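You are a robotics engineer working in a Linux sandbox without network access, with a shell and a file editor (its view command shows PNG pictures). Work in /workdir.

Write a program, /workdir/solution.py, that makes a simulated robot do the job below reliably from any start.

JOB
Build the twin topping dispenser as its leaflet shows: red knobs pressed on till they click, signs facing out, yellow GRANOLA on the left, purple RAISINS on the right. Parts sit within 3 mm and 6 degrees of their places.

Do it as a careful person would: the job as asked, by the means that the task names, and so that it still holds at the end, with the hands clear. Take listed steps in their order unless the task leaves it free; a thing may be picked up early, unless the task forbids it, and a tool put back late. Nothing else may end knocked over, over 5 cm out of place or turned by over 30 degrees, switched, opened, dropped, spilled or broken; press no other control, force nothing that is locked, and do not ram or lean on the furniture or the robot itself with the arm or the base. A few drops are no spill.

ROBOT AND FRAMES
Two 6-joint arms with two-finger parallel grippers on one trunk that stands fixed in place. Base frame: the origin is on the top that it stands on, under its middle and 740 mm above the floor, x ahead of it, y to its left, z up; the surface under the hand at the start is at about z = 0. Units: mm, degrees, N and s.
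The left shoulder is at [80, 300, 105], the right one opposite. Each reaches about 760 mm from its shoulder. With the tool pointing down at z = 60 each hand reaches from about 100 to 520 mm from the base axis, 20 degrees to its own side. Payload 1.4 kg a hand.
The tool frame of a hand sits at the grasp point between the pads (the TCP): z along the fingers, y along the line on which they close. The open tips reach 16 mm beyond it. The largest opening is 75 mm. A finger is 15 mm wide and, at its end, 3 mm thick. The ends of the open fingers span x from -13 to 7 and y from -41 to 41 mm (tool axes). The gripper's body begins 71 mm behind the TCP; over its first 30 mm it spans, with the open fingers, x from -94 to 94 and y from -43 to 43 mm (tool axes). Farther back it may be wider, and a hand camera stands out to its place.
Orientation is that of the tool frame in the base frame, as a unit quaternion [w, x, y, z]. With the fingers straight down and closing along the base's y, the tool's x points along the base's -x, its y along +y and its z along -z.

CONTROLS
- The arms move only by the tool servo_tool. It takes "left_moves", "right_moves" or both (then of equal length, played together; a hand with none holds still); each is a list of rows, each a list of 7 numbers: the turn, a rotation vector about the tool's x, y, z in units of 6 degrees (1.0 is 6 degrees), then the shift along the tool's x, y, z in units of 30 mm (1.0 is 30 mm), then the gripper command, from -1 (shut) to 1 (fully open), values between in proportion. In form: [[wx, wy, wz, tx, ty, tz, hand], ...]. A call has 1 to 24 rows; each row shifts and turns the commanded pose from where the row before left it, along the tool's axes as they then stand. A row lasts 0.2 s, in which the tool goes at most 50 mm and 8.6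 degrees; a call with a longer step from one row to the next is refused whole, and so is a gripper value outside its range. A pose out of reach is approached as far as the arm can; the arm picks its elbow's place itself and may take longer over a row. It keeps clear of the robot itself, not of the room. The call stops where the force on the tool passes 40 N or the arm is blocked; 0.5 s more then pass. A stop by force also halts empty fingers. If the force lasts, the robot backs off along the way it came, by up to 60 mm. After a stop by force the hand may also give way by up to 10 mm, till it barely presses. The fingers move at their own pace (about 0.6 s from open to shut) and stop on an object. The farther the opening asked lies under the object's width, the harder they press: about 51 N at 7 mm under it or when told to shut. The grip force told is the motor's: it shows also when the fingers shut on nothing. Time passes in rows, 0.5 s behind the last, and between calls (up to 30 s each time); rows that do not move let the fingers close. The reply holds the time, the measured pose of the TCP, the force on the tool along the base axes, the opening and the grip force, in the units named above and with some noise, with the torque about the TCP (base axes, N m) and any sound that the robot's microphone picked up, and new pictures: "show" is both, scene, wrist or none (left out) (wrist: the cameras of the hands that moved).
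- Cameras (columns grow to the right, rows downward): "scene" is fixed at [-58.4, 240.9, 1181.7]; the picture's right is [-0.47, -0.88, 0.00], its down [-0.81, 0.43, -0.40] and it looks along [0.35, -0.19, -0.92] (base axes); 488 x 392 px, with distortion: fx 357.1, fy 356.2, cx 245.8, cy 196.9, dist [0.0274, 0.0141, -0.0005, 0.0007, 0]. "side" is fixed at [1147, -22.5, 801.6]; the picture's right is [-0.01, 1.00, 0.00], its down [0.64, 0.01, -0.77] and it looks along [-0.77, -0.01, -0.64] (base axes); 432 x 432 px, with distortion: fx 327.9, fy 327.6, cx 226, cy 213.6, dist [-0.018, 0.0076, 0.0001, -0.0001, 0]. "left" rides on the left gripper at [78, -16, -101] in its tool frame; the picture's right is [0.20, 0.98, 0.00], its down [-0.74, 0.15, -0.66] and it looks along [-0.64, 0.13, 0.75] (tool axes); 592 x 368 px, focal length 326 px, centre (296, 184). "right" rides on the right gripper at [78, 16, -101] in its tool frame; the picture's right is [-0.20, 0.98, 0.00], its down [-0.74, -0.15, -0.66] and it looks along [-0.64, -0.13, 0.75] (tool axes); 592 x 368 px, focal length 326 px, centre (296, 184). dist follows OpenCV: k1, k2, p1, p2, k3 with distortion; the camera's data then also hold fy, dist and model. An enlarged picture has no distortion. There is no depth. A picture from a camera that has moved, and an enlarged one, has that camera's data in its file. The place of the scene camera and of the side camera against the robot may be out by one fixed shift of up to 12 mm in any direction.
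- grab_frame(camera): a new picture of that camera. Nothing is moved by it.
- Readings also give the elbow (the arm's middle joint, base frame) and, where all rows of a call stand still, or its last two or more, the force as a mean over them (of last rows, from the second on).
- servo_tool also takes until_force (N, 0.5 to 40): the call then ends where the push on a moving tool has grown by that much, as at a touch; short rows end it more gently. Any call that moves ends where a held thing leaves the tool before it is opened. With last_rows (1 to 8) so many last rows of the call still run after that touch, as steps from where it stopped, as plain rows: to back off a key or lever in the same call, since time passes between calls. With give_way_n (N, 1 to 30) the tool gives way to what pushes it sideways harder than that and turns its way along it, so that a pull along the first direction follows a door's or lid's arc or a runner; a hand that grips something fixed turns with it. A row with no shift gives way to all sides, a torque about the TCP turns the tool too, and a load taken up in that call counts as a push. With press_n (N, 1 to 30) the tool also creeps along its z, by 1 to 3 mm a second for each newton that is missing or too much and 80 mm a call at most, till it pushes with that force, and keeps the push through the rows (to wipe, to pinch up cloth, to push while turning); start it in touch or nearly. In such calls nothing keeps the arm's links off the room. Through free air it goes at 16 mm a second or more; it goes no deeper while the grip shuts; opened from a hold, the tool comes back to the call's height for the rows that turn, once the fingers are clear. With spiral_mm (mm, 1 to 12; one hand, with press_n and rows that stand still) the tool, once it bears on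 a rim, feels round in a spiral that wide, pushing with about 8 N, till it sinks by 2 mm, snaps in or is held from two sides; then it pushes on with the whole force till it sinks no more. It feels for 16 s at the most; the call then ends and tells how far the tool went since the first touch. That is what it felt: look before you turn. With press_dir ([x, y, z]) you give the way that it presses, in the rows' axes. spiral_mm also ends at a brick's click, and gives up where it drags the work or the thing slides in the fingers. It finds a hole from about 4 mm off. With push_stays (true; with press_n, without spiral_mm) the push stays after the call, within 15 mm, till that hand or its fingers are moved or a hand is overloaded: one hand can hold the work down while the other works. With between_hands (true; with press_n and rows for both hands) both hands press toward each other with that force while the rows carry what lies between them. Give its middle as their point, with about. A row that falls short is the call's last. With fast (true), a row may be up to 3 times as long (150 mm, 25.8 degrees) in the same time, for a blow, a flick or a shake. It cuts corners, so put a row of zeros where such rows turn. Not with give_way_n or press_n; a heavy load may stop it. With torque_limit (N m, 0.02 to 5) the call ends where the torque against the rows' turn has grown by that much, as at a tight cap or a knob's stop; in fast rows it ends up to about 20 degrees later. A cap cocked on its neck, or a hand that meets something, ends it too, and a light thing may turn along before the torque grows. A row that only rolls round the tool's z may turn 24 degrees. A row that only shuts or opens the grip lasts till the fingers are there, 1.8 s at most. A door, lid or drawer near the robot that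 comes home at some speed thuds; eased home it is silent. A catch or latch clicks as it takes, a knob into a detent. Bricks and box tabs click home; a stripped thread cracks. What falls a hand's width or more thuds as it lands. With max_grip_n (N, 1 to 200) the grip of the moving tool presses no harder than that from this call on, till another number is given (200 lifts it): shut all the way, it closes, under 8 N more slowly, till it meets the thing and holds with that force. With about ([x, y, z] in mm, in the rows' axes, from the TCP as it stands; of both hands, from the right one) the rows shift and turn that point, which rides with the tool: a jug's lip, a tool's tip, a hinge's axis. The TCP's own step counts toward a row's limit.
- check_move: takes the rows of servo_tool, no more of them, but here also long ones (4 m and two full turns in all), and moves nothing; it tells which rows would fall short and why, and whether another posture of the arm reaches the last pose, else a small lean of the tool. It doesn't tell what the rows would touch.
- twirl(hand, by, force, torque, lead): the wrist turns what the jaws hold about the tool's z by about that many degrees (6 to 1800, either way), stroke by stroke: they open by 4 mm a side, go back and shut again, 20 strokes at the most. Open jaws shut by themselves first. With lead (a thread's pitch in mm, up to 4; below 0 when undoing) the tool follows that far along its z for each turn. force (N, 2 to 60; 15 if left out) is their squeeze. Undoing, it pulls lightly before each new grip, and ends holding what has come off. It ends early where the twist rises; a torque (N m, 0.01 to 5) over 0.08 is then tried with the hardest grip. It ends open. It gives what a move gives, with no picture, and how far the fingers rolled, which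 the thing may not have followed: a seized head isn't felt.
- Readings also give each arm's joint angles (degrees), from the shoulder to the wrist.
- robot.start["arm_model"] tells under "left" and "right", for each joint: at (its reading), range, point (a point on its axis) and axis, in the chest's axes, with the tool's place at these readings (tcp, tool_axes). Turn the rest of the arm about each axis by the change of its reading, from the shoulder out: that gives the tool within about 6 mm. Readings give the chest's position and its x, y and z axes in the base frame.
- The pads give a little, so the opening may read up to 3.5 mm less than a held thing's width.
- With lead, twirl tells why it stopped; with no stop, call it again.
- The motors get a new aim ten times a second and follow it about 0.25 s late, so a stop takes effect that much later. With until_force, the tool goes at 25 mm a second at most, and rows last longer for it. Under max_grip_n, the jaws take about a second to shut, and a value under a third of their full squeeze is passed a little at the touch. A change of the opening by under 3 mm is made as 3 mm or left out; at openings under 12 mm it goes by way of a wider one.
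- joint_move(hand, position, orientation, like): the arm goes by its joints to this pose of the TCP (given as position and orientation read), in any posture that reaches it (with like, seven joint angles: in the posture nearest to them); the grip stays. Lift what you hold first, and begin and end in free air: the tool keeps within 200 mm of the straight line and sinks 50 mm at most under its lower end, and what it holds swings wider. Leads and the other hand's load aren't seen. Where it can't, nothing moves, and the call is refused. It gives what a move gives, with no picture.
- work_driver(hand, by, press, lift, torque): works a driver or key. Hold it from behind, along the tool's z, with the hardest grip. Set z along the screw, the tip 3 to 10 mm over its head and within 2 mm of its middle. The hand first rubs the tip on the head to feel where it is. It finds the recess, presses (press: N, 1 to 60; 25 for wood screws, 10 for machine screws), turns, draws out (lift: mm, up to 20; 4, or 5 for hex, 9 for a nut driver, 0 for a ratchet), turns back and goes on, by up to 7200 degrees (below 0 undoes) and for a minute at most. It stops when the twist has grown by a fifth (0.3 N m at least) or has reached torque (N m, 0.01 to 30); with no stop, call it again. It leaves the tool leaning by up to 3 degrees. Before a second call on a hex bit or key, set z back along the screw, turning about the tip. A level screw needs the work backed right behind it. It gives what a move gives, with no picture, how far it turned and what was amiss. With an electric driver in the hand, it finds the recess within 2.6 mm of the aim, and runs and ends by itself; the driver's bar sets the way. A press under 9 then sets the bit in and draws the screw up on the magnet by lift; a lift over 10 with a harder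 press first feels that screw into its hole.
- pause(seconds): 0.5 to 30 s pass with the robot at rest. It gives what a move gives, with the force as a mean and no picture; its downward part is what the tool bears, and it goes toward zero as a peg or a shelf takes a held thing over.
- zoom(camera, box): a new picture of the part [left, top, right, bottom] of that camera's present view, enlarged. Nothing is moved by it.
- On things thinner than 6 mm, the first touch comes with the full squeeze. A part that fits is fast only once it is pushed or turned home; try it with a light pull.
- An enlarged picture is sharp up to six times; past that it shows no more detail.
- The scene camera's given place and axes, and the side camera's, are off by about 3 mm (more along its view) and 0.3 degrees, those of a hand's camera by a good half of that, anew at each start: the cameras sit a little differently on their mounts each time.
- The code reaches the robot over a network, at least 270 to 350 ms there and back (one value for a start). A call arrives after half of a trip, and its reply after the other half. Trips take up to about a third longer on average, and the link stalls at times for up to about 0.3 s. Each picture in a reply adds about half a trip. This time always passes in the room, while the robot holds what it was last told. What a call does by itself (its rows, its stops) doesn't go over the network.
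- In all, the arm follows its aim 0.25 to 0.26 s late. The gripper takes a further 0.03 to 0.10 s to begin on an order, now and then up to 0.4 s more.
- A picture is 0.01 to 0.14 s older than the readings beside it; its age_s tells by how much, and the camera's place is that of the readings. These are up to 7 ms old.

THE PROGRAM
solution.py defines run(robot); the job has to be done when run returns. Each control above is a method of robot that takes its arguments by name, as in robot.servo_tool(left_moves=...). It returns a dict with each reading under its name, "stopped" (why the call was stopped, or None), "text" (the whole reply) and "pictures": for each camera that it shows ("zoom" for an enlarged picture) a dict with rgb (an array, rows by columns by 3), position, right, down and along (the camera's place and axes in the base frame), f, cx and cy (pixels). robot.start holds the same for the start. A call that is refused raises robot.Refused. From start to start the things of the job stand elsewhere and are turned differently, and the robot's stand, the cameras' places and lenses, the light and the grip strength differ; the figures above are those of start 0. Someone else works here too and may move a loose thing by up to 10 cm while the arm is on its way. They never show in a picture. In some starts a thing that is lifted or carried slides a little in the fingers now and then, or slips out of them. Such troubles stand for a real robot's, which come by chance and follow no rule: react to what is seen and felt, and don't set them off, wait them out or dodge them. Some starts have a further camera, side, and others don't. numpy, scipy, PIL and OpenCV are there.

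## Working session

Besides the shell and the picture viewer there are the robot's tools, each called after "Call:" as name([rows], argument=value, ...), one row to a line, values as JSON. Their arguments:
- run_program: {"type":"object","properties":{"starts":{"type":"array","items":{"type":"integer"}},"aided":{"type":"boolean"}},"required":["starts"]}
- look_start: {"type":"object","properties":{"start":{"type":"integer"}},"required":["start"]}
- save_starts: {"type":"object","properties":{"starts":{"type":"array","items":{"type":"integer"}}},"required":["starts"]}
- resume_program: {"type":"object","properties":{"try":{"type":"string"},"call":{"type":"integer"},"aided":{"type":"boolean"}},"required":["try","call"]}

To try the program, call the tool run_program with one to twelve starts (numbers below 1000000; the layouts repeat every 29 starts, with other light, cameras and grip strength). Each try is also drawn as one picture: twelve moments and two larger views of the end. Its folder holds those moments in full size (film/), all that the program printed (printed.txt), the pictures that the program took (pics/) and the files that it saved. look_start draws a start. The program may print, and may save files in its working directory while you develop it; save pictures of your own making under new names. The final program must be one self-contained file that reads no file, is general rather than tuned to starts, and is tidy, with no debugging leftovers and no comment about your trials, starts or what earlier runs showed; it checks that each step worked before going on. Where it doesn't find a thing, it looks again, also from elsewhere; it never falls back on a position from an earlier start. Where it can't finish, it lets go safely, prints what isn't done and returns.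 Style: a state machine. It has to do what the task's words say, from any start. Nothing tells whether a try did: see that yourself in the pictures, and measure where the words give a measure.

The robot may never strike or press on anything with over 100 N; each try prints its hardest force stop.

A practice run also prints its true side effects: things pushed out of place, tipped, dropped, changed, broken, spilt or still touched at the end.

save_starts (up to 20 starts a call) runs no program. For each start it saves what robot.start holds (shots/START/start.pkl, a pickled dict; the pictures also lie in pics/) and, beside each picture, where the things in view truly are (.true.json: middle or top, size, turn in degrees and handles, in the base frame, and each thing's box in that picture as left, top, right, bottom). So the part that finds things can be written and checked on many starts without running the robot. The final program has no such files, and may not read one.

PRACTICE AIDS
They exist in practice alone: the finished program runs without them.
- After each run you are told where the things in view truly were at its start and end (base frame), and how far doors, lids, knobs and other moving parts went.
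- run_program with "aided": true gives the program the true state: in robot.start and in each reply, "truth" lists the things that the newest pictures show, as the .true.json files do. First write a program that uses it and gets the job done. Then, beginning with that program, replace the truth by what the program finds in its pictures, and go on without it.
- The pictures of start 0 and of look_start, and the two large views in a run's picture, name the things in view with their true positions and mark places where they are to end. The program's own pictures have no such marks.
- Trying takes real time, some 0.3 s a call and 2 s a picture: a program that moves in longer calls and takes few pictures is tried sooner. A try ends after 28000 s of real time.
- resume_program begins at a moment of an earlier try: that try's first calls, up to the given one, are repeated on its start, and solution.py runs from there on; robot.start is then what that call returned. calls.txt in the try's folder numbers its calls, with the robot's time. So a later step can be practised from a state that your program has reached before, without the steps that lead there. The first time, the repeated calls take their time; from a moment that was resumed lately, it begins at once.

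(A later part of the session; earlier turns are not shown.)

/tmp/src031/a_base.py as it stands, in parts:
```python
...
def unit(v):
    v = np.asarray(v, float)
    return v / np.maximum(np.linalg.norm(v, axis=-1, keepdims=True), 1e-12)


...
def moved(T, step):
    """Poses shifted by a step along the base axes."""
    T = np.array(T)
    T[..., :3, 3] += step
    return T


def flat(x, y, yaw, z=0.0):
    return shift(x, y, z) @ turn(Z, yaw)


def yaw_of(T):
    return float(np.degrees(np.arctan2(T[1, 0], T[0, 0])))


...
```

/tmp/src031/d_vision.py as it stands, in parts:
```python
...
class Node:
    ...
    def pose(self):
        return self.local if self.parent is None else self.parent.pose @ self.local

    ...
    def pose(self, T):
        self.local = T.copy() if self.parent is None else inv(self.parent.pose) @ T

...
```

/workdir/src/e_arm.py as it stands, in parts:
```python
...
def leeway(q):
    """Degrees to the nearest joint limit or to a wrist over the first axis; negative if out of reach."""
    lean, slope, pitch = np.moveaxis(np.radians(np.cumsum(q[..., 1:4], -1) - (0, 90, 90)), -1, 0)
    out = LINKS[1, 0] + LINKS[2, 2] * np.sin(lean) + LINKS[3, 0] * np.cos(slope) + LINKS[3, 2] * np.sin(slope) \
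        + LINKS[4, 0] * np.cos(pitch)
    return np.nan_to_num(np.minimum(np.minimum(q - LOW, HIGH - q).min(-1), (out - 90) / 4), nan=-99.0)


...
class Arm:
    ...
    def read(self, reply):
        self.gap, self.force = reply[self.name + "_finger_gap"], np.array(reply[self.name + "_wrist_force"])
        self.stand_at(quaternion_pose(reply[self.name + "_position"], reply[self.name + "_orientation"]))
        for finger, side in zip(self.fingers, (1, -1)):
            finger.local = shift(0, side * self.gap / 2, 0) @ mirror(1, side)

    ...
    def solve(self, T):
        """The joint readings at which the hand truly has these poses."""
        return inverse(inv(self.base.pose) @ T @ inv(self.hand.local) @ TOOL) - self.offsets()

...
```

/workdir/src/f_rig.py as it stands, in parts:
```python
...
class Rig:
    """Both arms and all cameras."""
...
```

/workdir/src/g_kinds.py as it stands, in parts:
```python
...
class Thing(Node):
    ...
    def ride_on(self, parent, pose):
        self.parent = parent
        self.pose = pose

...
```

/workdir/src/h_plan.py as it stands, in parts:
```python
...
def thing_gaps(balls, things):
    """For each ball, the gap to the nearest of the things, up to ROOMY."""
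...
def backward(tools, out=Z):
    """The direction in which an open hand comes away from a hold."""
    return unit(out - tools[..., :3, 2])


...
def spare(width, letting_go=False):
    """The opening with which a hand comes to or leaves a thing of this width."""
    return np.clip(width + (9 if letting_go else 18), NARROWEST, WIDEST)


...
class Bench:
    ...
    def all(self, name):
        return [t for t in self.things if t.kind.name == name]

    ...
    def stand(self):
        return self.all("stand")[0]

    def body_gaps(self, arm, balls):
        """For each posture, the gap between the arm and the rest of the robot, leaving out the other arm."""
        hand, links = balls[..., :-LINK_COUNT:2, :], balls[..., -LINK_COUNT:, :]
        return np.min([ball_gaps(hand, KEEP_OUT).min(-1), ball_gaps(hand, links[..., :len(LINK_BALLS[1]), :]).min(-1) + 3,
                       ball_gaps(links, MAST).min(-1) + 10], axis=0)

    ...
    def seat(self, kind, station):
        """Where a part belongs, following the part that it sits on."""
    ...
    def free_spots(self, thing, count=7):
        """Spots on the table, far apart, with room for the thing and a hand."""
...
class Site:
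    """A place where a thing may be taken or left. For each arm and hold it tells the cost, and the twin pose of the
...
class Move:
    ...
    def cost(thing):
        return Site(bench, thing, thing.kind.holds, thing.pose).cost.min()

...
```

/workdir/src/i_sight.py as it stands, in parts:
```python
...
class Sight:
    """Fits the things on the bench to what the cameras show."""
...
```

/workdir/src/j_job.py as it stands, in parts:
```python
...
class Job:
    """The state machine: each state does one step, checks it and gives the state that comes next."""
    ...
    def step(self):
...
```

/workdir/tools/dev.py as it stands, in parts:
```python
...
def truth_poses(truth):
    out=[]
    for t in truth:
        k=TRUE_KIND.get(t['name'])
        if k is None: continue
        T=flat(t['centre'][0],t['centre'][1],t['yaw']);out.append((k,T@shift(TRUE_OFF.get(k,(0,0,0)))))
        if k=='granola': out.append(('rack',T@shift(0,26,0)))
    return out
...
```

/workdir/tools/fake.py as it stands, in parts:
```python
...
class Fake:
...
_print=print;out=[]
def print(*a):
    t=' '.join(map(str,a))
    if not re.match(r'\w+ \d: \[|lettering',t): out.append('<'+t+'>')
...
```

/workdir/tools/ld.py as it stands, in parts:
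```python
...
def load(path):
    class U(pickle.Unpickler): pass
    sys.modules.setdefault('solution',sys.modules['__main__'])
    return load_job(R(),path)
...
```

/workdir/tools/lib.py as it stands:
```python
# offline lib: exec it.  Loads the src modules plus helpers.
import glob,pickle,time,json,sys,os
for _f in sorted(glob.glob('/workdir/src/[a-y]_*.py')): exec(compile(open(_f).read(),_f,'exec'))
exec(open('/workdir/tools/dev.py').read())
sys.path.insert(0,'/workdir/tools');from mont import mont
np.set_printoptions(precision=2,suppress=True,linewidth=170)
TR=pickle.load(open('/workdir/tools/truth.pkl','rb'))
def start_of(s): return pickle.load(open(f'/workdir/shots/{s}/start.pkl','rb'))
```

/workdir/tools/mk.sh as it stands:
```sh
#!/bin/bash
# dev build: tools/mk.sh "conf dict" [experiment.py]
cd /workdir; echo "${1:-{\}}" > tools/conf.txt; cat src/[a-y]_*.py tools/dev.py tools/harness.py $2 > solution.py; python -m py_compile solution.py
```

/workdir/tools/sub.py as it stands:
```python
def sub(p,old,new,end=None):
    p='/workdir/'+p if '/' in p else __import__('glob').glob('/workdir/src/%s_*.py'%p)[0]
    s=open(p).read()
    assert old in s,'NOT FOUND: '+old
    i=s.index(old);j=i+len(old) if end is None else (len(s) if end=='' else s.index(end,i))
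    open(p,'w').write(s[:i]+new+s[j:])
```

```bash
cd /workdir && (timeout 500 python tools/fake.py "[1,14]" > /tmp/f1.txt 2>&1 & timeout 500 python tools/fake.py "[3,22]" > /tmp/f2.txt 2>&1; wait); tail -n 12 /tmp/f1.txt /tmp/f2.txt; cat tools/harness.py; cat tools/sm.sh tools/fn.sh
```

```text
==> /tmp/f1.txt <==
                          ~~~~~~~~~~~~~^^^^^^^^^^
  File "/workdir/src/f_rig.py", line 197, in view
    return View(self.picture(camera, box), self.cameras[camera], self.blockers(camera))
                ~~~~~~~~~~~~^^^^^^^^^^^^^
  File "/workdir/src/f_rig.py", line 179, in picture
    picture = self.call("grab_frame", camera=camera)["pictures"][camera]
              ~~~~~~~~~^^^^^^^^^^^^^^^^^^^^^^^^^^^^^
  File "/workdir/src/f_rig.py", line 76, in call
    reply = getattr(self.robot, control)(**arguments)
            ~~~~~~~^^^^^^^^^^^^^^^^^^^^^
AttributeError: 'Fake' object has no attribute 'grab_frame'


==> /tmp/f2.txt <==
3 t877 cpu79 panL1 RpanL13 panR7 chuR2 houL0 wheL1 knoL1 RknoR5 knoR1 hopL2 RhopR5 hopL0 RraiL11 raiL3 RgraR12 graR3 covL0 covR0
22 t1053 cpu180 RpanR9 panR2 RcovL0 RhouL0 RpanL7 panL1 chuL2 houL0 houR0 RwheR5 wheL1 RwheL5 wheR1 RknoR5 knoL1 RknoR5 knoR1 hopL0 RhopR7 hopR1 RraiL12 raiL3 RgraL12 graL3 covL0 covR0

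# ---- development harness: logging, overlays, state pickles, resume
import io,os,sys,traceback
_LOG=open('log.txt','w',buffering=1);_T=[0.,0]
def log(*a): _LOG.write('%6.1f c%d '%tuple(_T)+' '.join(x if isinstance(x,str) else np.array2string(np.asarray(x,float),precision=1,suppress_small=True,floatmode='fixed') for x in a)+'\n')
_print=print
def print(*a): log('PRINT',' '.join(map(str,a)))
_call=Rig.call
class TimeUp(BaseException): pass
_reply=[None];_truth=[]
_lim=[1800.,time.time(),None]
def _call2(s,control,**k):
    if _lim[2] is None: _lim[2]=_T[0] if _T[0] else s.robot.start['t']
    if _T[0]-_lim[2]>_lim[0] or time.time()-_lim[1]>1.6*_lim[0]+200: raise TimeUp()
    r=_call(s,control,**k);_T[0]=r.get('t',_T[0]);_T[1]+=1;_reply[0]=r
    if r.get('truth'): _truth.append(r['truth']);del _truth[:-60]
    if r.get('stopped'): log('STOP',r['stopped'])
    if control=='servo_tool' and 'out of reach' in r['text'] or control=='check_move' and 'fall short: row' in r['text']: log('TEXT',' | '.join(l for l in r['text'].split('\n') if 'reach' in l or 'short' in l)[:400])
    for w in('heard','slid','slip'):
        for l in r['text'].split('\n'):
            if w in l and not l.startswith('stopped'): log('HEARD',l[:200]);break
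    if control=='servo_tool':
        for h,a in s.arms.items():
            if h+'_moves' in k: _last[h]=len(k[h+'_moves'])
    return r
_last={};Rig.call=_call2
def _lag(a):
    g=a.reading_at(a.goal);return np.r_[rotvec(g@inv(a.reading)),g[:3,3]-a.reading[:3,3]]
_moves=[];_play=Rig.play
def _play2(s,paths,**k):
    q0={a:a.q for a in paths};r=_play(s,paths,**k)
    for a,p in paths.items(): _moves.append((a.name,len(p),q0[a],a.goal,a.q,inverse(inv(a.shoulder)@a.aim),a.heading,a.trim,_lag(a),a.stray(),a.load is not None,_job[0].state.__name__ if _job[0] else ''))
    for a,p in paths.items(): log('   mv',a.name[0],'n%d'%len(p),'lag',_lag(a),'F',a.force,'gap %.1f'%a.gap)
    return r
Rig.play=_play2
_study=Sight.study;_n=[0];_job=[None]
def _study2(s,views,suspect=None):
    _n[0]+=1;names={id(c):n for n,c in s.rig.cameras.items()}
    data=[(names[id(v.camera)],cv2.imencode('.jpg',v.rgb,[1,97,cv2.IMWRITE_JPEG_SAMPLING_FACTOR,cv2.IMWRITE_JPEG_SAMPLING_FACTOR_444])[1],v.f,v.centre+.5) for v in views]
    _job[0].looked=(data,suspect);save_job(_job[0],'look%03d.pkl'%_n[0]);_job[0].looked=None
    t0=time.process_time();L=suspect.local if suspect else None
    fit,ch=_study(s,views,suspect)
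    if ch is not None: log("  CHANGE",twist(ch))
    log('  look%d'%_n[0],'+'.join(names[id(v.camera)][:2] for v in views),'%.1fs'%(time.process_time()-t0),*(['d',twist(inv(L)@suspect.local),'*%d/%.2f'%(fit.seen[suspect],fit.support[suspect])] if suspect else []),' '.join('%s %d/%.2f'%(t.kind.name[:3],fit.seen[t],fit.support[t]) for t in fit.things if fit.seen[t]>25 and t is not suspect and (fit.support[t]<.36 or t.kind.name=='stand')))
    return fit,ch
Sight.study=_study2
_pan=Rig.panorama
def _pan2(s,*a):
    v=_pan(s,*a)
    if not os.path.exists('pano.pkl') and _T[1]<30: pickle.dump(dict(pic=png(dict(rgb=v.rgb,f=v.f,cx=v.centre[0]+.5,cy=v.centre[1]+.5)),start=dict(s.robot.start),q={h:a.q for h,a in s.arms.items()}),open('pano.pkl','wb'))
    return v
Rig.panorama=_pan2
_note=Job.note
def _note2(s,e):
    if not isinstance(e,Setback): log('CRASH',traceback.format_exc()[-900:]);_conf['crashes']=_conf.get('crashes',0)+1
    if _conf.get('crashes',0)>2: raise TimeUp()
    _note(s,e)
Job.note=_note2
_miss=Job.miss
def _miss2(s,o):
    m=_miss(s,o);t=s.move.thing;P=t.kind.twin(s.place(o),t.pose);R=s.bench.stand.pose[:3,:3]
    log('  miss',o,'%.2f'%m,np.r_[rotvec(t.pose@inv(P))@R,(t.pose-P)[:3,3]@R],true_rel(s,t) if _truth else '');return m
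Job.miss=_miss2
def true_of(thing,back=4,within=40):
    for ts in _truth[::-1][:back]:
        c=[t for t in ts if TRUE_KIND.get(t['name'])==thing.kind.name and norm(t['centre']-thing.middle)<within]
        if c: return min(c,key=lambda t:norm(t['centre']-thing.middle))
def true_rel(job,thing):
    b=job.bench.base_of(thing.kind,job.station) or job.bench.stand;t,B=true_of(thing),true_of(b,20)
    if not t or not B: return 'T?'
    R=job.bench.stand.pose[:3,:3];d=((t['centre']-np.array(B['centre']))-(thing.middle-b.middle))@R
    return 'Terr %s tilt %s/%s yaw %.0f/%.0f'%(d.round(1),t['tilt'],B['tilt'],wrap(t['yaw']-yaw_of(thing.pose),90),wrap(B['yaw']-yaw_of(b.pose),90))
def true_seat(job,thing):
    t,S=true_of(thing),true_of(job.bench.stand,20)
    if not t or not S: return 'TRUE ?'
    T=flat(*S['centre'][:2],S['yaw']);N=T@shift(STATIONS[job.station if thing.station is None else thing.station],0,0)@thing.kind.seat
    return 'TRUE %s yaw %.0f tilt %.0f'%(((t['centre']-apply(N,thing.shape.middle))@T[:3,:3]).round(1),wrap(t['yaw']-S['yaw'],90),t['tilt'])
_judge=Job.judge
def _judge2(s,thing):
    S=s.bench.seat(thing.kind,thing.station);log('PRINT',thing.kind.name,'%d:'%thing.station,twist(inv(S)@thing.kind.twin(thing.pose,S)),true_seat(s,thing) if _truth else '')
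    return _judge(s,thing)
Job.judge=_judge2
_accept=Sight.accept
def _accept2(s,fit):
    new=[t for t in fit.things if not t.proven and fit.seen[t]>10]
    if new: log('  proof',' '.join('%s%s %d/%.2f'%(t.kind.name[:3],'' if not _truth or t.kind.name in('rack','leaflet') or true_of(t,60,15) else '?',fit.seen[t],fit.support[t]) for t in new))
    return _accept(s,fit)
Sight.accept=_accept2
_add=Sight.add
def _add2(s,kind,pose):
    _add(s,kind,pose);t=s.bench.things[-1];log('  ADD',kind.name,t.middle,'%.2f'%_worth.get(pose.tobytes(),0),'' if not _truth or kind.name in('rack','leaflet','knob') or true_of(t,60,25) else 'PHANTOM?')
Sight.add=_add2
_cc=Sight.cross_check
def _cc2(s,v,t):
    p=t.middle;r=_cc(s,v,t)
    if r: log('  CROSS',t.kind.name,t.middle-p)
    return r
Sight.cross_check=_cc2
_rate=Sight.rate;_worth={}
def _rate2(s,*a):
    w,p=_rate(s,*a);_worth[p.tobytes()]=w
    if len(a)>4: log('  RATE',a[1].name,'%.2f'%w)
    return w,p
Sight.rate=_rate2
_forget=Sight.forget
def _forget2(s,t): log('  FORGET',t.kind.name,t.middle);_forget(s,t)
Sight.forget=_forget2
_letter=Sight.lettering
def _letter2(s,view,sign):
    r=_letter(s,view,sign);t=true_of(sign)
    log('  LETTER',str(r),'yaw %.0f true %s'%(yaw_of(sign.pose),t and t['yaw']));return r
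Sight.lettering=_letter2
def save_job(job,path):
    class P(pickle.Pickler):
        def persistent_id(s,o):
            if o is job.rig.robot: return 'robot'
            if isinstance(o,Site): return 'N' if path.startswith('look') else None
            if isinstance(o,Kind): return 'K'+o.name
            if isinstance(o,Shape): return 'S'+next((n for n,k in job.bench.kinds.items() if k.shape is o),'')
            if isinstance(o,type) and o.__name__ in globals() and globals()[o.__name__] is o: return 'C'+o.__name__
            if o is job.bench.chart.distances: return 'N'
            if o is job.bench.chart.cells:
                if _chart[0] is not o: _chart[:]=o,os.path.abspath('chart%d.npz'%_T[1]);np.savez_compressed(_chart[1],cells=o)
                return 'H'+_chart[1]
    job.sight.views,vs=[],job.sight.views;job.sight.overview,ov=None,job.sight.overview
    old=job.state;job.state=old.__name__ if old else None;tr=job.__dict__.pop('trouble',None)
    with open(path,'wb') as f: P(f).dump(job.__dict__ and (job,_T[1]))
    job.state=old;job.trouble=tr;job.sight.views=vs;job.sight.overview=ov
_chart=[None,None];_KF=[]
def load_job(robot,path):
    if not _KF: _KF.extend((make_kinds(),finger_shape()))
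    K,F=_KF;ch=[]
    class U(pickle.Unpickler):
        def persistent_load(s,i):
            if i=='robot': return robot
            if i=='N': return None
            if i[0]=='H': ch.append(i[1:]);return None
            return K[i[1:]] if i[0]=='K' else globals()[i[1:]] if i[0]=='C' else K[i[1:]].shape if i[1:] else F
    job,n=U(open(path,'rb')).load();job.state=getattr(job,job.state) if job.state else None;_T[1]=n
    for k,v in dict(presses=0,misreads=0,hold=None,mishaps=0,fumbles=0,blind_spots=[],reviews=0,snaps=np.inf).items(): job.__dict__.setdefault(k,v)
    job.rig.__dict__.setdefault('snaps',0);job.sight.views=[];job.sight.overview=None;job.sight.__dict__.setdefault('phantoms',[])
    for t in job.bench.things+job.bench.lost: t.__dict__.setdefault('proven',True);t.__dict__.setdefault('fell',False);t.__dict__.setdefault('tumbled',False);t.__dict__.setdefault('stuck',False);t.__dict__.setdefault('unread',t.kind.name in SIGNS)
    for a in job.rig.arms.values(): a.__dict__.setdefault('adrift',False)
    if not isinstance(job.bench.chart,Chart): job.bench.chart=Chart(job.rig.cameras['scene'])
    if ch:
        z=np.load(ch[0]);c=job.bench.chart
        if 'cells' in z: c.cells=z['cells'];_chart[:]=c.cells,ch[0]
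        else:
            v=View(dict(rgb=np.zeros((8,8,3),np.uint8),f=float(z['f']),cx=z['c'][0]+.5,cy=z['c'][1]+.5),job.rig.cameras['scene'])
            grid=np.dstack([np.moveaxis(np.indices(c.SIZE),0,-1)*c.CELL+c.LOW,np.zeros(c.SIZE)]);c.cells=cv2.remap(np.uint8(np.where(z['d']>0,1,2)),np.float32(v.project(grid)[0]),None,cv2.INTER_NEAREST,borderValue=2)
            for a in job.rig.arms.values(): a.trim=np.zeros(6)
        c.measure()
    return job
def _reduce(self,protocol): return _new,(type(self),),self.__dict__
def _new(c): return c.__new__(c)
def report(job):
    b=job.bench
    if not b.all('stand'): return
    for t in b.things:
        if t.station is not None:
            N=b.stand.pose@shift(STATIONS[t.station],0,0)@t.kind.seat;P=t.kind.twin(t.pose,N)
            log('END',t.kind.name,str(t.station),(P[:3,3]-N[:3,3])@b.stand.pose[:3,:3],'%.1f'%apart(P,N)[1])
def drive(job,until=lambda:False):
    while job.state and not until():
        m=job.move;name=job.state.__name__
        log('==',name,*([m.thing.kind.name,m.arm.name,'st %s'%job.station,'relay' if m.target.station is None else '','cost %.1f w %.0f'%(m.cost,m.width),m.way[0],m.way[-1]] if m and name not in('choose','survey','finish','search','read_signs','review','confirm') else []),'cpu %.0f'%time.process_time())
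        if name in('choose','line_up','carry','release','brace','press','insert'): save_job(job,'job%d.pkl'%_T[1])
        if name=='choose' and job.open_seats() and job.open_seats()[0][0]==_conf.get('stop'): break
        job.step()
        if time.time()-_lim[1]>1.6*_lim[0]+200: raise TimeUp()
def truth(*names):
    for t in _reply[0].get('truth') or []:
        if any(n in t['name'] for n in names): log('TRUTH',t['name'],t['centre'],'yaw %s tilt %s'%(t['yaw'],t['tilt']),*[k+str(v) for k,v in t.items() if k not in('name','centre','yaw','tilt','size','box','foot_top_z')])
def snap(job,name,cam,points=None):
    cv2.imwrite(name+'.png',job.rig.view(cam,points).rgb[...,::-1])
_conf={}
def run(robot):
    _conf.update(eval(open('/workdir/tools/conf.txt').read()));conf=_conf
    resume=conf.get('resume') if robot.start['t']>0 else None
    if isinstance(resume,list): resume=min(resume,key=lambda p:abs(p[0]-robot.start['t']))[1]
    globals()['STEPS']=tuple(s for s in STEPS if s[0] not in conf.get('skip',()))
    if robot.start.get('truth'): _truth.append(robot.start['truth'])
    job=load_job(robot,resume) if resume else Job(robot)
    _job[0]=job;_lim[:]=conf.get('tmax',1800),time.time(),robot.start['t'];_T[0]=robot.start['t'];_reply[0]=robot.start
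    try:
        if 'experiment' in globals(): experiment(job)
        else: drive(job)
    except TimeUp:
        log('TIMEUP');_print('TIMEUP')
    except Exception:
        log('CRASH',traceback.format_exc());_print(traceback.format_exc()[-600:])
    pickle.dump(_moves,open('moves.pkl','wb'));save_job(job,'job_end.pkl');report(job)
    log('RSS %d MB'%(__import__('resource').getrusage(0).ru_maxrss/1024))
    _print('placed',sum(t.station is not None for t in job.bench.things),'cpu %.0f'%time.process_time(),'calls',_T[1])
#!/bin/bash
# sm.sh run : summary (prints, sounds, stops, crashes) of each log
for d in /workdir/runs/$1*; do echo "--- $(basename $d) $(tail -1 <(grep -v ' END \|RSS' $d/log.txt) | cut -c1-60)"; grep "PRINT\|PHANTOM\|FORGET\|HEARD\|STOP\|CRASH\|TIMEUP\|Error" $d/log.txt | grep -v "PRINT [a-z]* \[" | sed 's/PRINT //;s/HEARD heard://;s/  */ /g;s/\.[0-9] c[0-9]*//' | cut -c1-110 | head -${2:-40} | tr '\n' '|'; echo; done
L () 
{ 
    grep -v "END" runs/$1/log.txt | awk -v a=$2 -v b=$3 '$1>=a && $1<=b' | grep -v "${4:-  mv }" | cut -c1-${5:-150} | sed 's/  */ /g'
}
```

```bash
cd /workdir; cut -c1-400 /tmp/f1.txt | grep -v "^ *[~^]*$" | head -40; cat tools/fake.py
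```

```text
ob.py", line 186, in confirm
    self.sight.reconsider(self.rig.view(arm.name), thing)
  File "/workdir/src/f_rig.py", line 197, in view
    return View(self.picture(camera, box), self.cameras[camera], self.blockers(camera))
  File "/workdir/src/f_rig.py", line 179, in picture
    picture = self.call("grab_frame", camera=camera)["pictures"][camera]
  File "/workdir/src/f_rig.py", line 76, in call
    reply = getattr(self.robot, control)(**arguments)
AttributeError: 'Fake' object has no attribute 'grab_frame'
# fake.py "layouts" [skip kinds...] : run the state machine on an ideal robot with perfect sight
exec(open('/workdir/tools/lib.py').read())
import traceback
from scipy.spatial.transform import Rotation as Rot
_K=make_kinds();make_kinds=lambda:_K
FRICTION=FRICTION*.01
for _k in _K.values(): _k.weight=0
VERB=os.environ.get('V')
class Fake:
    class Refused(Exception): pass
    def __init__(s,n):
        s.start=start_of(n);s.t=0;s.T={h:quaternion_pose(s.start[h+'_position'],s.start[h+'_orientation']) for h in SIDE};s.gap={h:75. for h in SIDE}
    def reply(s,text=''):
        r=dict(text=text,stopped=None)
        for h in SIDE:
            x,y,z,w=Rot.from_matrix(s.T[h][:3,:3]).as_quat();r.update({h+'_position':s.T[h][:3,3].copy(),h+'_orientation':[w,x,y,z],h+'_finger_gap':s.gap[h],h+'_wrist_force':[0,0,0]})
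        return r
    def check_move(s,**k):
        for rows in k.values(): assert len(rows)<=24 and np.isfinite(rows).all()
        return s.reply()
    def servo_tool(s,**k):
        for h in SIDE:
            rows=k.get(h+'_moves')
            if rows:
                assert len(rows)<=24 and np.isfinite(rows).all()
                for r in rows:
                    assert norm(r[:3])*6<=8.6 and norm(r[3:6])*30<=50 and abs(r[6])<=1
                    s.T[h]=s.T[h]@untwist(np.r_[np.multiply(r[:3],6),np.multiply(r[3:6],30)])
                a=s.job.rig.arms[h];s.gap[h]=(rows[-1][6]+1)*37.5
                if s.gap[h]==0 and (a.load or s.job.state.__name__=='grasp'): s.gap[h]=max(s.job.move.width-1,2.)
                n=len(rows)
        s.t+=n*.2+.9
        return s.reply('heard: snap' if s.job.state.__name__=='press' else '')
class F:
    def evidence(s,t): return 99
Sight.look=lambda s,*a,**k:F()
Sight.lettering=lambda s,v,t:(-1,20)
def survey(job):
    b=job.bench
    for arm in job.arms:
        goal=outward(arm,ASIDE if arm.load is None else HOME)
        if norm(arm.goal-goal)>1: job.travel(arm,goal)
    if not b.things:
        for k,T in truth_poses(TR[job.n]): job.sight.add(b.kinds[k],T)
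        y=(b.all('cover')[0].pose[1,3]+b.all('cover')[1].pose[1,3])/2;job.sight.add(b.kinds['leaflet'],flat(558,y,-90))
        ys=[t.middle[1] for t in b.things];c=b.chart;g=np.moveaxis(np.indices(c.SIZE),0,-1)*c.CELL+c.LOW
        c.cells=np.uint8(np.where((g[...,0]<760)&(g[...,0]>-60)&(g[...,1]>min(ys)-110)&(g[...,1]<max(ys)+110),1,2));c.measure()
        while 'knob' in job.sight.missing():
            t=Thing(b.kinds['knob'],np.eye(4));sp=min(b.free_spots(t),key=lambda p:norm(p-(200,min(ys)+150)));job.sight.add(t.kind,flat(*sp,0))
        for t in b.things: t.proven=True
        for arm in job.arms: job.travel(arm,outward(arm,HOME))
    for t in b.lost[:]: job.sight.add(t.kind,flat(*t.pose[:2,3],yaw_of(t.pose))@t.kind.rests[0]);t.proven=True
    if job.carrier: return job.carry if job.fumbles<3 else job.lay_aside
    return job.choose
Job.survey=survey
_print=print;out=[]
def print(*a):
    t=' '.join(map(str,a))
    if not re.match(r'\w+ \d: \[|lettering',t): out.append('<'+t+'>')
_note=Job.note
def note(s,e):
    if not isinstance(e,Setback): _print(traceback.format_exc()[-700:]);raise SystemExit
    _note(s,e)
Job.note=note
def simulate(n):
    r=Fake(n);job=r.job=Job(r);job.n=n;job.sight.views=[None];t0=time.process_time();out.clear()
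    while job.state:
        name=job.state.__name__;m=job.move
        if VERB: _print(name,m and (m.thing.kind.name,m.arm.name,job.station,round(m.cost,1)))
        if name in('release','leave_knob','set_down','shove'): out.append(dict(release='',leave_knob='' if job.hold else 'U',set_down='R',shove='P')[name]+m.thing.kind.name[:3]+m.arm.name[0].upper()+'%.0f'%m.cost)
        if name=='give_up': pickle.dump(([(t.kind.name,t.pose,t.station) for t in job.bench.things]),open('/tmp/fake%d.pkl'%n,'wb'))
        job.step()
    _print(n,'t%d cpu%d'%(r.t,time.process_time()-t0),' '.join(k for k,_ in itertools.groupby(out))[:900],flush=True)
if __name__=='__main__':
    STEPS=tuple(s for s in STEPS if s[0] not in sys.argv[2:])
    for n in eval(sys.argv[1]): simulate(n)
```

```bash
cd /workdir && python - <<'E'
exec(open('/workdir/tools/sub.py').read())
sub('tools/fake.py',"Sight.lettering=lambda s,v,t:(-1,20)\n","Sight.lettering=lambda s,v,t:(-1,20)\nSight.reconsider=lambda s,v,t:setattr(t,'fell',False);Sight.convinces=lambda s,t:True;Rig.view=lambda *a:None\n")
E
(V=1 timeout 500 python tools/fake.py "[1]" > /tmp/f1.txt 2>&1 & timeout 500 python tools/fake.py "[14]" > /tmp/f2.txt 2>&1; wait); tail -n 3 /tmp/f1.txt /tmp/f2.txt | cut -c1-1000
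```

```text
==> /tmp/f1.txt <==
choose ('raisins', 'left', 1, np.float64(inf))
recover ('raisins', 'left', 1, np.float64(inf))
1 t1001 cpu110 RpanR7 panR1 panL9 chuR2 houR0 wheR2 UknoR1 UknoL1 RgraR0 RraiR0 RhopR6 hopR0 hopR3 RgraR15 graR2 <choose: no hand can bring the raisins to its place> <not done: raisins and the steps that follow>

==> /tmp/f2.txt <==
14 t890 cpu136 RpanR6 panL1 RpanL6 panL1 chuL2 houL0 wheL3 RwheL6 wheL1 RknoR5 knoL1 RknoL5 knoR1 hopL0 hopR2 RgraL11 graL3 RraiL11 raiL3 covL0
```

```bash
cd /workdir && cat > /tmp/d1.py <<'E'
import sys
sys.argv=sys.argv[:1]
exec(open('/workdir/tools/fake.py').read().split("if __name__")[0])
def main():
    R=Fake(1);job=R.job=Job(R);job.n=1;job.sight.views=[None];job.step();job.step();b=job.bench
    saved=pickle.load(open('/tmp/fake1.pkl','rb'))
    for t,(n,P,s) in zip(b.things,saved):
        assert t.kind.name==n
        t.ride_on(None,P);t.station=s
        if s is None: _print(n,P[:3,3].round(),round(yaw_of(P)))
    t=b.all('raisins')[0]
    src=Site(b,t,t.kind.holds,t.pose);seat=Site(b,t,t.kind.holds,station=1)
    def show(n,c):
        for a in range(2):
            k=np.argsort(c[a])[:8];_print(n,a,[(int(i),round(float(c[a,i]),1),t.kind.holds[i][1]) for i in k if np.isfinite(c[a,i])])
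    show('src',src.cost);show('seat',seat.cost)
    b.busy=np.zeros((0,3))
    for sp in b.free_spots(t):
        for yaw in range(0,360,45):
            s=Site(b,t,t.kind.holds,flat(*sp,yaw)@t.kind.rests[0])
            _print(sp,yaw,'from src %.1f'%(s.cost+src.cost).min(),'to seat %.1f'%(s.cost+seat.cost).min()) if np.isfinite((s.cost+seat.cost).min()) else None
main()
E
python /tmp/d1.py
```

```text
Traceback (most recent call last):
  File "/tmp/d1.py", line 22, in <module>
    main()
    ~~~~^^
  File "/tmp/d1.py", line 6, in main
    saved=pickle.load(open('/tmp/fake1.pkl','rb'))
                      ~~~~^^^^^^^^^^^^^^^^^^^^^^^
FileNotFoundError: [Errno 2] No such file or directory: '/tmp/fake1.pkl'
```

```bash
cd /workdir && python - <<'E'
exec(open('/workdir/tools/sub.py').read())
sub('tools/fake.py',"        if name=='give_up': pickle","        if name=='recover': pickle")
E
timeout 500 python tools/fake.py "[1]" | cut -c1-300;python /tmp/d1.py
```

```text
1 t1001 cpu98 RpanR7 panR1 panL9 chuR2 houR0 wheR2 UknoR1 UknoL1 RgraR0 RraiR0 RhopR6 hopR0 hopR3 RgraR15 graR2 <choose: no hand can bring the raisins to its place> <not done: raisins and the steps that follow>
stand [ 290. -342.    0.] 178
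rack [ 496. -332.    0.] -90
cover [ 484. -110.    0.] 82
raisins [ 300. -100.    0.] -45
cover [ 485. -515.    0.] -90
leaflet [ 558. -312.    0.] -90
src 0 [(17, 0.3, 4), (16, 0.3, 4), (15, 0.3, 4), (18, 1.3, 4), (14, 1.5, 4), (96, 6.9, 50), (97, 7.5, 50), (95, 7.7, 50)]
src 1 [(140, 0.0, 50), (139, 0.0, 50), (138, 0.0, 50), (137, 0.0, 50), (136, 0.0, 50), (135, 0.0, 50), (134, 0.0, 50), (141, 0.2, 50)]
seat 0 []
seat 1 []
```

```bash
cd /workdir && cat > /tmp/d1.py <<'E'
import sys
sys.argv=sys.argv[:1]
exec(open('/workdir/tools/fake.py').read().split("if __name__")[0])
def main():
    R=Fake(1);job=R.job=Job(R);job.n=1;job.sight.views=[None];job.step();job.step();b=job.bench
    saved=pickle.load(open('/tmp/fake1.pkl','rb'))
    for t,(n,P,s) in zip(b.things,saved):
        t.ride_on(None,P);t.station=s
    for name,st in(('raisins',1),('granola',0)):
      t=b.all(name)[0];kind=t.kind;P=b.seat(kind,st);_print(P[:3,3])
      ways=kind.ways@b.stand.pose[:3,:3].T;others=[o for o in b.things if o is not t]
      for arm in job.arms:
        rows=[]
        for i,(h,w,c) in enumerate(kind.holds):
            tool=P@h
            if tool[2,2]>.3: continue
            for k,way in enumerate(ways):
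                held=moved(tool,way[-1]);away=backward(tool,unit(ways[0,-3]-ways[0,-2]))
                stops=np.array([moved(held,d*away) for d in(0,12,28)]+[moved(tool,o) for o in(way[0],way[:2].mean(0),way[1],way[-1])])
                q=arm.solve(stops);l=leeway(q)
                if not l.min()>-12: continue
                op=np.where(np.arange(7)<3,spare(w,True),w)
                balls=arm.balls(q,op);slack=np.minimum(balls[...,3],12)/2
                gap=(thing_gaps(balls,others)-slack).min();body=b.body_gaps(arm,balls).min()-3
                rows.append((min(l.min()-2,gap-.5,body-.5),i,k,w,l.min(),gap,body,tool[:3,2].round(2),q[0].round()))
        rows.sort(key=lambda r:-r[0])
        for r in rows[:5]: _print(name,arm.name,'hold %d way %d w%d leeway %.1f gap %.1f body %.1f'%r[1:7],r[7],r[8])
main()
E
python /tmp/d1.py; sed -n 1,125p src/e_arm.py
```

```text
[ 225.81 -289.03  195.  ]
raisins left hold 190 way 2 w50 leeway 43.7 gap 7.8 body 113.2 [-0.03 -0.99  0.16] [-67.  25. 100. -45. -25.  -4.]
raisins left hold 190 way 1 w50 leeway 43.1 gap 5.0 body 112.4 [-0.03 -0.99  0.16] [-67.  25. 101. -46. -25.  -4.]
raisins left hold 194 way 2 w50 leeway 25.8 gap 4.8 body 128.6 [-0.03 -0.89 -0.45] [-69.  35.  52.  32. -20.  11.]
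raisins left hold 129 way 2 w50 leeway 43.4 gap 3.7 body 109.4 [-0.03 -0.99  0.16] [-67.  26. 100. -46. -25.  -4.]
raisins left hold 133 way 2 w50 leeway 20.2 gap 3.5 body 131.9 [-0.03 -0.89 -0.45] [-69.  37.  47.  35. -20.  11.]
raisins right hold 56 way 0 w4 leeway -0.5 gap -1.1 body 65.6 [ 0.59 -0.02 -0.81] [  8. -38. 103.  79.  -6.   8.]
raisins right hold 56 way 2 w4 leeway -0.5 gap 4.9 body 67.7 [ 0.59 -0.02 -0.81] [  8. -37. 101.  80.  -6.   8.]
raisins right hold 56 way 1 w4 leeway -0.5 gap 1.9 body 66.6 [ 0.59 -0.02 -0.81] [  8. -38. 102.  80.  -6.   8.]
raisins right hold 57 way 0 w4 leeway -3.6 gap -0.5 body 56.4 [ 0.45 -0.02 -0.89] [  6. -30.  97.  86.  -3.   7.]
raisins right hold 57 way 1 w4 leeway -4.2 gap 2.5 body 55.6 [ 0.45 -0.02 -0.89] [  6. -30.  96.  87.  -3.   7.]
[ 357.73 -293.63  195.  ]
granola left hold 190 way 2 w50 leeway 44.3 gap 7.8 body 184.4 [-0.03 -0.99  0.16] [-53.  40.  77. -38. -38.  -7.]
granola left hold 190 way 1 w50 leeway 44.3 gap 5.0 body 184.3 [-0.03 -0.99  0.16] [-53.  40.  77. -39. -38.  -7.]
granola left hold 129 way 2 w50 leeway 44.7 gap 3.7 body 183.0 [-0.03 -0.99  0.16] [-54.  41.  76. -38. -38.  -7.]
granola left hold 130 way 2 w50 leeway 44.0 gap 3.4 body 182.7 [-0.03 -1.    0.  ] [-54.  40.  68. -18. -38.  -0.]
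granola left hold 131 way 2 w50 leeway 28.7 gap 3.1 body 179.1 [-0.03 -0.99 -0.16] [-55.  43.  53.   5. -37.   7.]
granola right hold 56 way 2 w4 leeway 15.1 gap 4.9 body 112.7 [ 0.59 -0.02 -0.81] [  2. -13.  90.  67.  -2.   3.]
granola right hold 55 way 2 w4 leeway 25.4 gap 4.3 body 127.5 [ 0.71 -0.02 -0.71] [  3. -22. 101.  56.  -3.   3.]
granola right hold 57 way 1 w4 leeway 4.2 gap 2.5 body 86.7 [ 0.45 -0.02 -0.89] [ 2. -5. 80. 78. -2.  3.]
granola right hold 57 way 2 w4 leeway 3.4 gap 5.5 body 84.1 [ 0.45 -0.02 -0.89] [ 2. -4. 79. 78. -2.  3.]
granola right hold 56 way 1 w4 leeway 15.9 gap 1.9 body 114.1 [ 0.59 -0.02 -0.81] [  2. -14.  91.  67.  -2.   3.]

# ---------------------------------------------------------------- the arms

LOW = np.array([-148.0, -88.0, 22.0, -89.0, -84.0, -119.0])
HIGH = np.array([148.0, 118.0, 175.0, 89.0, 84.0, 119.0])
LINKS = np.array([[0, 0, 0], [20, 0, 0], [0, 0, 264], [245, 0, 60], [74, 0, 0], [0, 0, 0]], float)
JOINT_AXES = (2, 1, 1, 1, 2, 0)
TOOL = shift(166.3, 0, -44) @ turn(Y, 90)
WIDEST, NARROWEST = 75.0, 14.0
BASE_DOUBT = (0.5, 0.6, 0.1, 10, 6, 2.5)
JOINT_DOUBT = (0.8, 0.6, 0.6, 2.8, 2.3, 3.5)
MOUNT_DOUBT = (0.2, 0.2, 0.2, 1.2, 1.2, 1.2)
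FRICTION = np.array([0.13, 0.24, 0.3, 0.3, 0.18, 0.16])
STIFFNESS = 1000 * np.array([80, 80, 80, 10, 10, 10])
WOBBLE = np.array([0.25, 0.25, 0.25, 1.0, 1.0, 1.0])


def link_steps(q):
    """Each link's pose in the link before it, for joint angles of any leading shape."""
    a = np.radians(np.asarray(q, float) - (0, 0, 90, 0, 0, 0))
    step = np.zeros(a.shape + (4, 4))
    step[..., :3, 3], step[..., 3, 3] = LINKS, 1
    for k, axis in enumerate(JOINT_AXES):
        i, j = (axis + 1) % 3, (axis + 2) % 3
        step[..., k, axis, axis] = 1
        step[..., k, i, i] = step[..., k, j, j] = np.cos(a[..., k])
        step[..., k, j, i], step[..., k, i, j] = np.sin(a[..., k]), -np.sin(a[..., k])
    return step


def frames(base, q, tool=TOOL):
    """Poses of the six links and the tool."""
    chain = list(itertools.accumulate(np.moveaxis(link_steps(q), -3, 0), np.matmul, initial=base))[1:]
    return np.stack(chain + [chain[-1] @ tool], -3)


def inverse(T):
    """Joint angles for tool poses seen from the shoulder; NaN where the arm is too short."""
    x, y, z = T[..., :3, 0], T[..., :3, 1], T[..., :3, 2]
    wrist = T[..., :3, 3] - TOOL[0, 3] * z + TOOL[2, 3] * x
    heading = np.arctan2(wrist[..., 1], wrist[..., 0])
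    c, s = np.cos(heading), np.sin(heading)
    swing = np.arcsin(np.clip(c * z[..., 1] - s * z[..., 0], -1, 1))
    pitch = np.arctan2(-z[..., 2], c * z[..., 0] + s * z[..., 1])
    pitch = np.where(pitch < -np.pi / 2, pitch + 2 * np.pi, pitch)
    up = np.stack([np.sin(pitch) * c, np.sin(pitch) * s, np.cos(pitch)], -1)
    roll = np.arctan2((y * up).sum(-1), -(x * up).sum(-1))
    u = np.hypot(wrist[..., 0], wrist[..., 1]) - LINKS[1, 0] - LINKS[4, 0] * np.cos(pitch)
    v = wrist[..., 2] + LINKS[4, 0] * np.sin(pitch)
    upper, fore, span = LINKS[2, 2], norm(LINKS[3]), np.hypot(u, v)
    cosine = (upper ** 2 + span ** 2 - fore ** 2) / (2 * upper * span)
    lean = np.arctan2(u, v) - np.arccos(np.where(np.abs(cosine) <= 1, cosine, np.nan))
    slope = np.arctan2(upper * np.cos(lean) - v, u - upper * np.sin(lean)) + np.arctan2(LINKS[3, 2], LINKS[3, 0])
    return np.degrees(np.stack([heading, lean, slope - lean + np.pi / 2, pitch - slope, swing, roll], -1))


def leeway(q):
    """Degrees to the nearest joint limit or to a wrist over the first axis; negative if out of reach."""
    lean, slope, pitch = np.moveaxis(np.radians(np.cumsum(q[..., 1:4], -1) - (0, 90, 90)), -1, 0)
    out = LINKS[1, 0] + LINKS[2, 2] * np.sin(lean) + LINKS[3, 0] * np.cos(slope) + LINKS[3, 2] * np.sin(slope) \
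        + LINKS[4, 0] * np.cos(pitch)
    return np.nan_to_num(np.minimum(np.minimum(q - LOW, HIGH - q).min(-1), (out - 90) / 4), nan=-99.0)


def row_of_balls(first, last, radius, count):
    return np.c_[np.linspace(first, last, count), np.full(count, radius)]


def finger_balls():
    """Balls (x, y, z, r) that fill the finger on the side of +y when the gripper is shut."""
    rows = ((14, -8, 2, 3), (9, -14, 2.5, 3), (3, -22, 3.3, 3), (-4, -30, 4.2, 3), (-12, -37, 5.3, 3),
            (-22, -45, 6.6, 3), (-34, -57, 8.3, 4), (-48, -76, 10, 4), (-63, -97, 12, 5))
    return np.vstack([row_of_balls((x + r, r, z), (7 - r, r, z), r, count) for z, x, r, count in rows])


def body_balls(camera):
    rails = [row_of_balls((-85, y, -75), (-4, y, -75), 17, 4) for y in (-29, 0, 29)]
    head = camera + (5, 0, -7)
    return np.vstack(rails + [row_of_balls((-44, 0, -105), (-44, 0, -165), 35, 3), [(-82, 0, -98, 20), (*head, 21)],
                              row_of_balls((-8, 5, -117), head - (22, 0, 0), 9, 5)])


FINGER_BALLS = finger_balls()
LINK_BALLS = {1: row_of_balls((0, 0, 0), (0, 0, 264), (50, 44, 40, 39, 40, 45, 50), 7),
              2: row_of_balls((35, 0, 55), (245, 0, 60), (48, 43, 39, 39, 43, 46), 6),
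              3: np.vstack([row_of_balls((74, 0, 35), (74, 0, 72), 44, 2), [(30, 0, 45, 48)]])}
LINK_COUNT = sum(len(balls) for balls in LINK_BALLS.values())
MAST = np.vstack([[(0, 0, 10, 58)], row_of_balls((0, 0, 60), (-119, 4, 658), 36, 14), [(-119, 4, 700, 55)]])
PLATES = np.vstack([row_of_balls((60, y - 80, -18), (60, y + 80, -18), 48, 5) for y in (300, -300)])
COLUMNS = np.vstack([row_of_balls((60, y, 40), (60, y, 90), 52, 2) for y in (300, -300)])
FURNITURE = np.vstack([MAST, PLATES, COLUMNS])
KEEP_OUT = np.vstack([MAST, PLATES + (0, 0, 0, 4), COLUMNS + (0, 0, 0, 14)])


class Arm:
    """One arm: what it reads, what it was last told, and where its hand truly is."""

    def __init__(self, name, belief, start, finger):
        self.name, self.belief = name, belief
        self.shoulder = shift(60, 300 * SIDE[name], 105)
        self.base = parent = Node(self.shoulder)
        belief.doubt(self.base, BASE_DOUBT)
        self.links, self.joints = [], []
        for axis, spread in zip(JOINT_AXES, JOINT_DOUBT):
            self.links.append(Node(np.eye(4), parent))
            parent = Node(np.eye(4), self.links[-1], basis=np.eye(6)[:, [axis]])
            self.joints.append(parent)
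            belief.doubt(parent, [spread])
        self.hand = Node(TOOL, parent)
        belief.doubt(self.hand, WOBBLE)
        reading = quaternion_pose(start[name + "_position"], start[name + "_orientation"])
        camera = camera_pose(start["pictures"][name])
        self.picture_bias = camera[:3, 3] - apply(reading, (78, -16 * SIDE[name], -101))
        self.mount = inv(reading) @ moved(camera, -self.picture_bias)
        self.camera = Node(self.mount, self.hand)
        belief.doubt(self.camera, MOUNT_DOUBT)
        self.fingers = [Node(mirror(1, side), self.hand, finger) for side in (1, -1)]
        self.body = body_balls(self.mount[:3, 3])
        self.q, self.load, self.opening, self.trail = np.zeros(6), None, WIDEST, []
        self.jolted = self.adrift = False
        self.read(start)
        self.rest()

    def rest(self):
        """Take it that the robot's command for this arm is where the arm is."""
```

```bash
cd /workdir && cat > /tmp/d1.py <<'E'
import sys
sys.argv=sys.argv[:1]
exec(open('/workdir/tools/fake.py').read().split("if __name__")[0])
def main():
    R=Fake(1);job=R.job=Job(R);job.n=1;job.sight.views=[None];job.step();job.step();b=job.bench
    saved=pickle.load(open('/tmp/fake1.pkl','rb'))
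    for t,(n,P,s) in zip(b.things,saved):
        t.ride_on(None if s is None else b.stand,P);t.station=s
    t=b.all('raisins')[0]
    src=Site(b,t,t.kind.holds,t.pose);seat=Site(b,t,t.kind.holds,station=1)
    def show(n,c):
        for a in range(2):
            k=np.argsort(c[a])[:8];_print(n,a,[(int(i),round(float(c[a,i]),1),t.kind.holds[i][1]) for i in k if np.isfinite(c[a,i])])
    show('src',src.cost);show('seat',seat.cost)
    for i in np.flatnonzero(np.isfinite(seat.cost).any(0)): _print(i,t.kind.holds[i][0][:3,2].round(2),t.kind.holds[i][0][:3,0].round(2),t.kind.holds[i][1:],seat.cost[:,i].round(1))
    b.busy=np.zeros((0,3))
    for sp in b.free_spots(t):
        _print(sp,end=' ')
        for yaw in range(0,360,45):
            s=Site(b,t,t.kind.holds,flat(*sp,yaw)@t.kind.rests[0])
            _print('%d: %.0f/%.0f'%(yaw,(s.cost+src.cost).min(),(s.cost+seat.cost).min()),end=' ')
        _print()
main()
E
python /tmp/d1.py
```

```text
src 0 [(17, 0.3, 4), (16, 0.3, 4), (15, 0.3, 4), (18, 1.3, 4), (14, 1.5, 4), (96, 6.9, 50), (97, 7.5, 50), (95, 7.7, 50)]
src 1 [(140, 0.0, 50), (139, 0.0, 50), (138, 0.0, 50), (137, 0.0, 50), (136, 0.0, 50), (135, 0.0, 50), (134, 0.0, 50), (141, 0.2, 50)]
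seat 0 [(129, 2.7, 50), (130, 2.8, 50), (132, 3.0, 50), (131, 3.0, 50), (190, 3.2, 50), (133, 4.2, 50), (193, 4.4, 50), (194, 4.4, 50)]
seat 1 []
129 [0.   0.99 0.16] [ 0.    0.16 -0.99] (50, 0) [2.7 inf]
130 [0. 1. 0.] [ 0.  0. -1.] (50, 0) [2.8 inf]
131 [ 0.    0.99 -0.16] [-0.   -0.16 -0.99] (50, 0) [ 3. inf]
132 [ 0.    0.95 -0.31] [-0.   -0.31 -0.95] (50, 0) [ 3. inf]
133 [ 0.    0.89 -0.45] [-0.   -0.45 -0.89] (50, 0) [4.2 inf]
190 [0.   0.99 0.16] [ 0.    0.16 -0.99] (50, 3) [3.2 inf]
192 [ 0.    0.99 -0.16] [-0.   -0.16 -0.99] (50, 3) [5.5 inf]
193 [ 0.    0.95 -0.31] [-0.   -0.31 -0.95] (50, 3) [4.4 inf]
194 [ 0.    0.89 -0.45] [-0.   -0.45 -0.89] (50, 3) [4.4 inf]
[300.   0.] 0: 0/inf 45: 1/inf 90: 1/inf 135: 2/inf 180: 1/inf 225: 1/inf 270: 0/inf 315: 0/inf 
[200.   0.] 0: 0/inf 45: 0/inf 90: 1/inf 135: 2/inf 180: 2/inf 225: 1/inf 270: 1/inf 315: 0/inf 
[400.   0.] 0: 0/inf 45: 1/inf 90: 1/inf 135: 3/inf 180: 1/inf 225: 1/inf 270: 0/inf 315: 0/inf 
[520.   0.] 0: 1/inf 45: 1/inf 90: 4/inf 135: inf/inf 180: 1/inf 225: 1/inf 270: 0/inf 315: 0/inf 
[ 300. -100.] 0: 0/inf 45: 0/inf 90: 1/inf 135: 1/inf 180: 1/inf 225: 0/inf 270: 0/inf 315: 0/inf 
[ 300. -200.] 0: 1/inf 45: 1/inf 90: 1/inf 135: 1/inf 180: 1/inf 225: 0/inf 270: 0/inf 315: 0/inf 
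[ 200. -100.] 0: 0/inf 45: 0/inf 90: 1/inf 135: 1/inf 180: 1/inf 225: 0/inf 270: 0/inf 315: 0/inf 
```

```bash
cd /workdir && python - <<'E'
exec(open('/workdir/tools/sub.py').read())
sub('e',"(out - 90) / 4","(out - 68) / 5")
E
(timeout 500 python tools/fake.py "[1]" > /tmp/f1.txt 2>&1 & timeout 500 python tools/fake.py "[2]" > /tmp/f2.txt 2>&1; wait); tail -n 3 /tmp/f1.txt /tmp/f2.txt | cut -c1-1000; python - <<'E'
exec(open('/workdir/tools/lib.py').read())
print(' | '.join('%d: %d %d %d'%(n,*T[:2,3],yaw_of(T)) for n in range(29) for k,T in truth_poses(TR[n]) if k=='stand'))
E
tools/mk.sh "dict(tmax=2300)"
```

```text
==> /tmp/f1.txt <==
1 t752 cpu69 RpanR7 panR1 panL9 chuR2 houR0 wheR2 UknoR1 UknoL1 RgraR0 RraiR0 hopR1 RhopR8 hopR2 raiR4 RgraR15 graR2 covR0 covR2

==> /tmp/f2.txt <==
2 t891 cpu96 RpanL5 panR1 RpanR12 panR5 PpanR0 chuR2 houR0 wheR2 wheR3 knoR1 RknoR5 knoR1 hopL1 RhopR5 hopR0 RraiR11 raiR3 RgraR11 graL2 covR0
0: 334 2 -93 | 1: 290 -342 178 | 2: 328 -203 -94 | 3: 233 67 -177 | 4: 342 -323 -94 | 5: 302 -46 -89 | 6: 327 -163 -80 | 7: 267 -58 -83 | 8: 344 -24 -89 | 9: 306 -353 87 | 10: 226 -101 -104 | 11: 258 0 -93 | 12: 223 82 -18 | 13: 322 51 -88 | 14: 327 225 93 | 15: 256 62 -148 | 16: 209 49 4 | 17: 287 -4 87 | 18: 295 -110 -88 | 19: 325 -310 -90 | 20: 332 129 -88 | 21: 325 90 -90 | 22: 287 48 89 | 23: 333 -34 -90 | 24: 248 43 170 | 25: 323 77 -90 | 26: 289 -61 -89 | 27: 325 -110 -90 | 28: 311 -64 -91
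```

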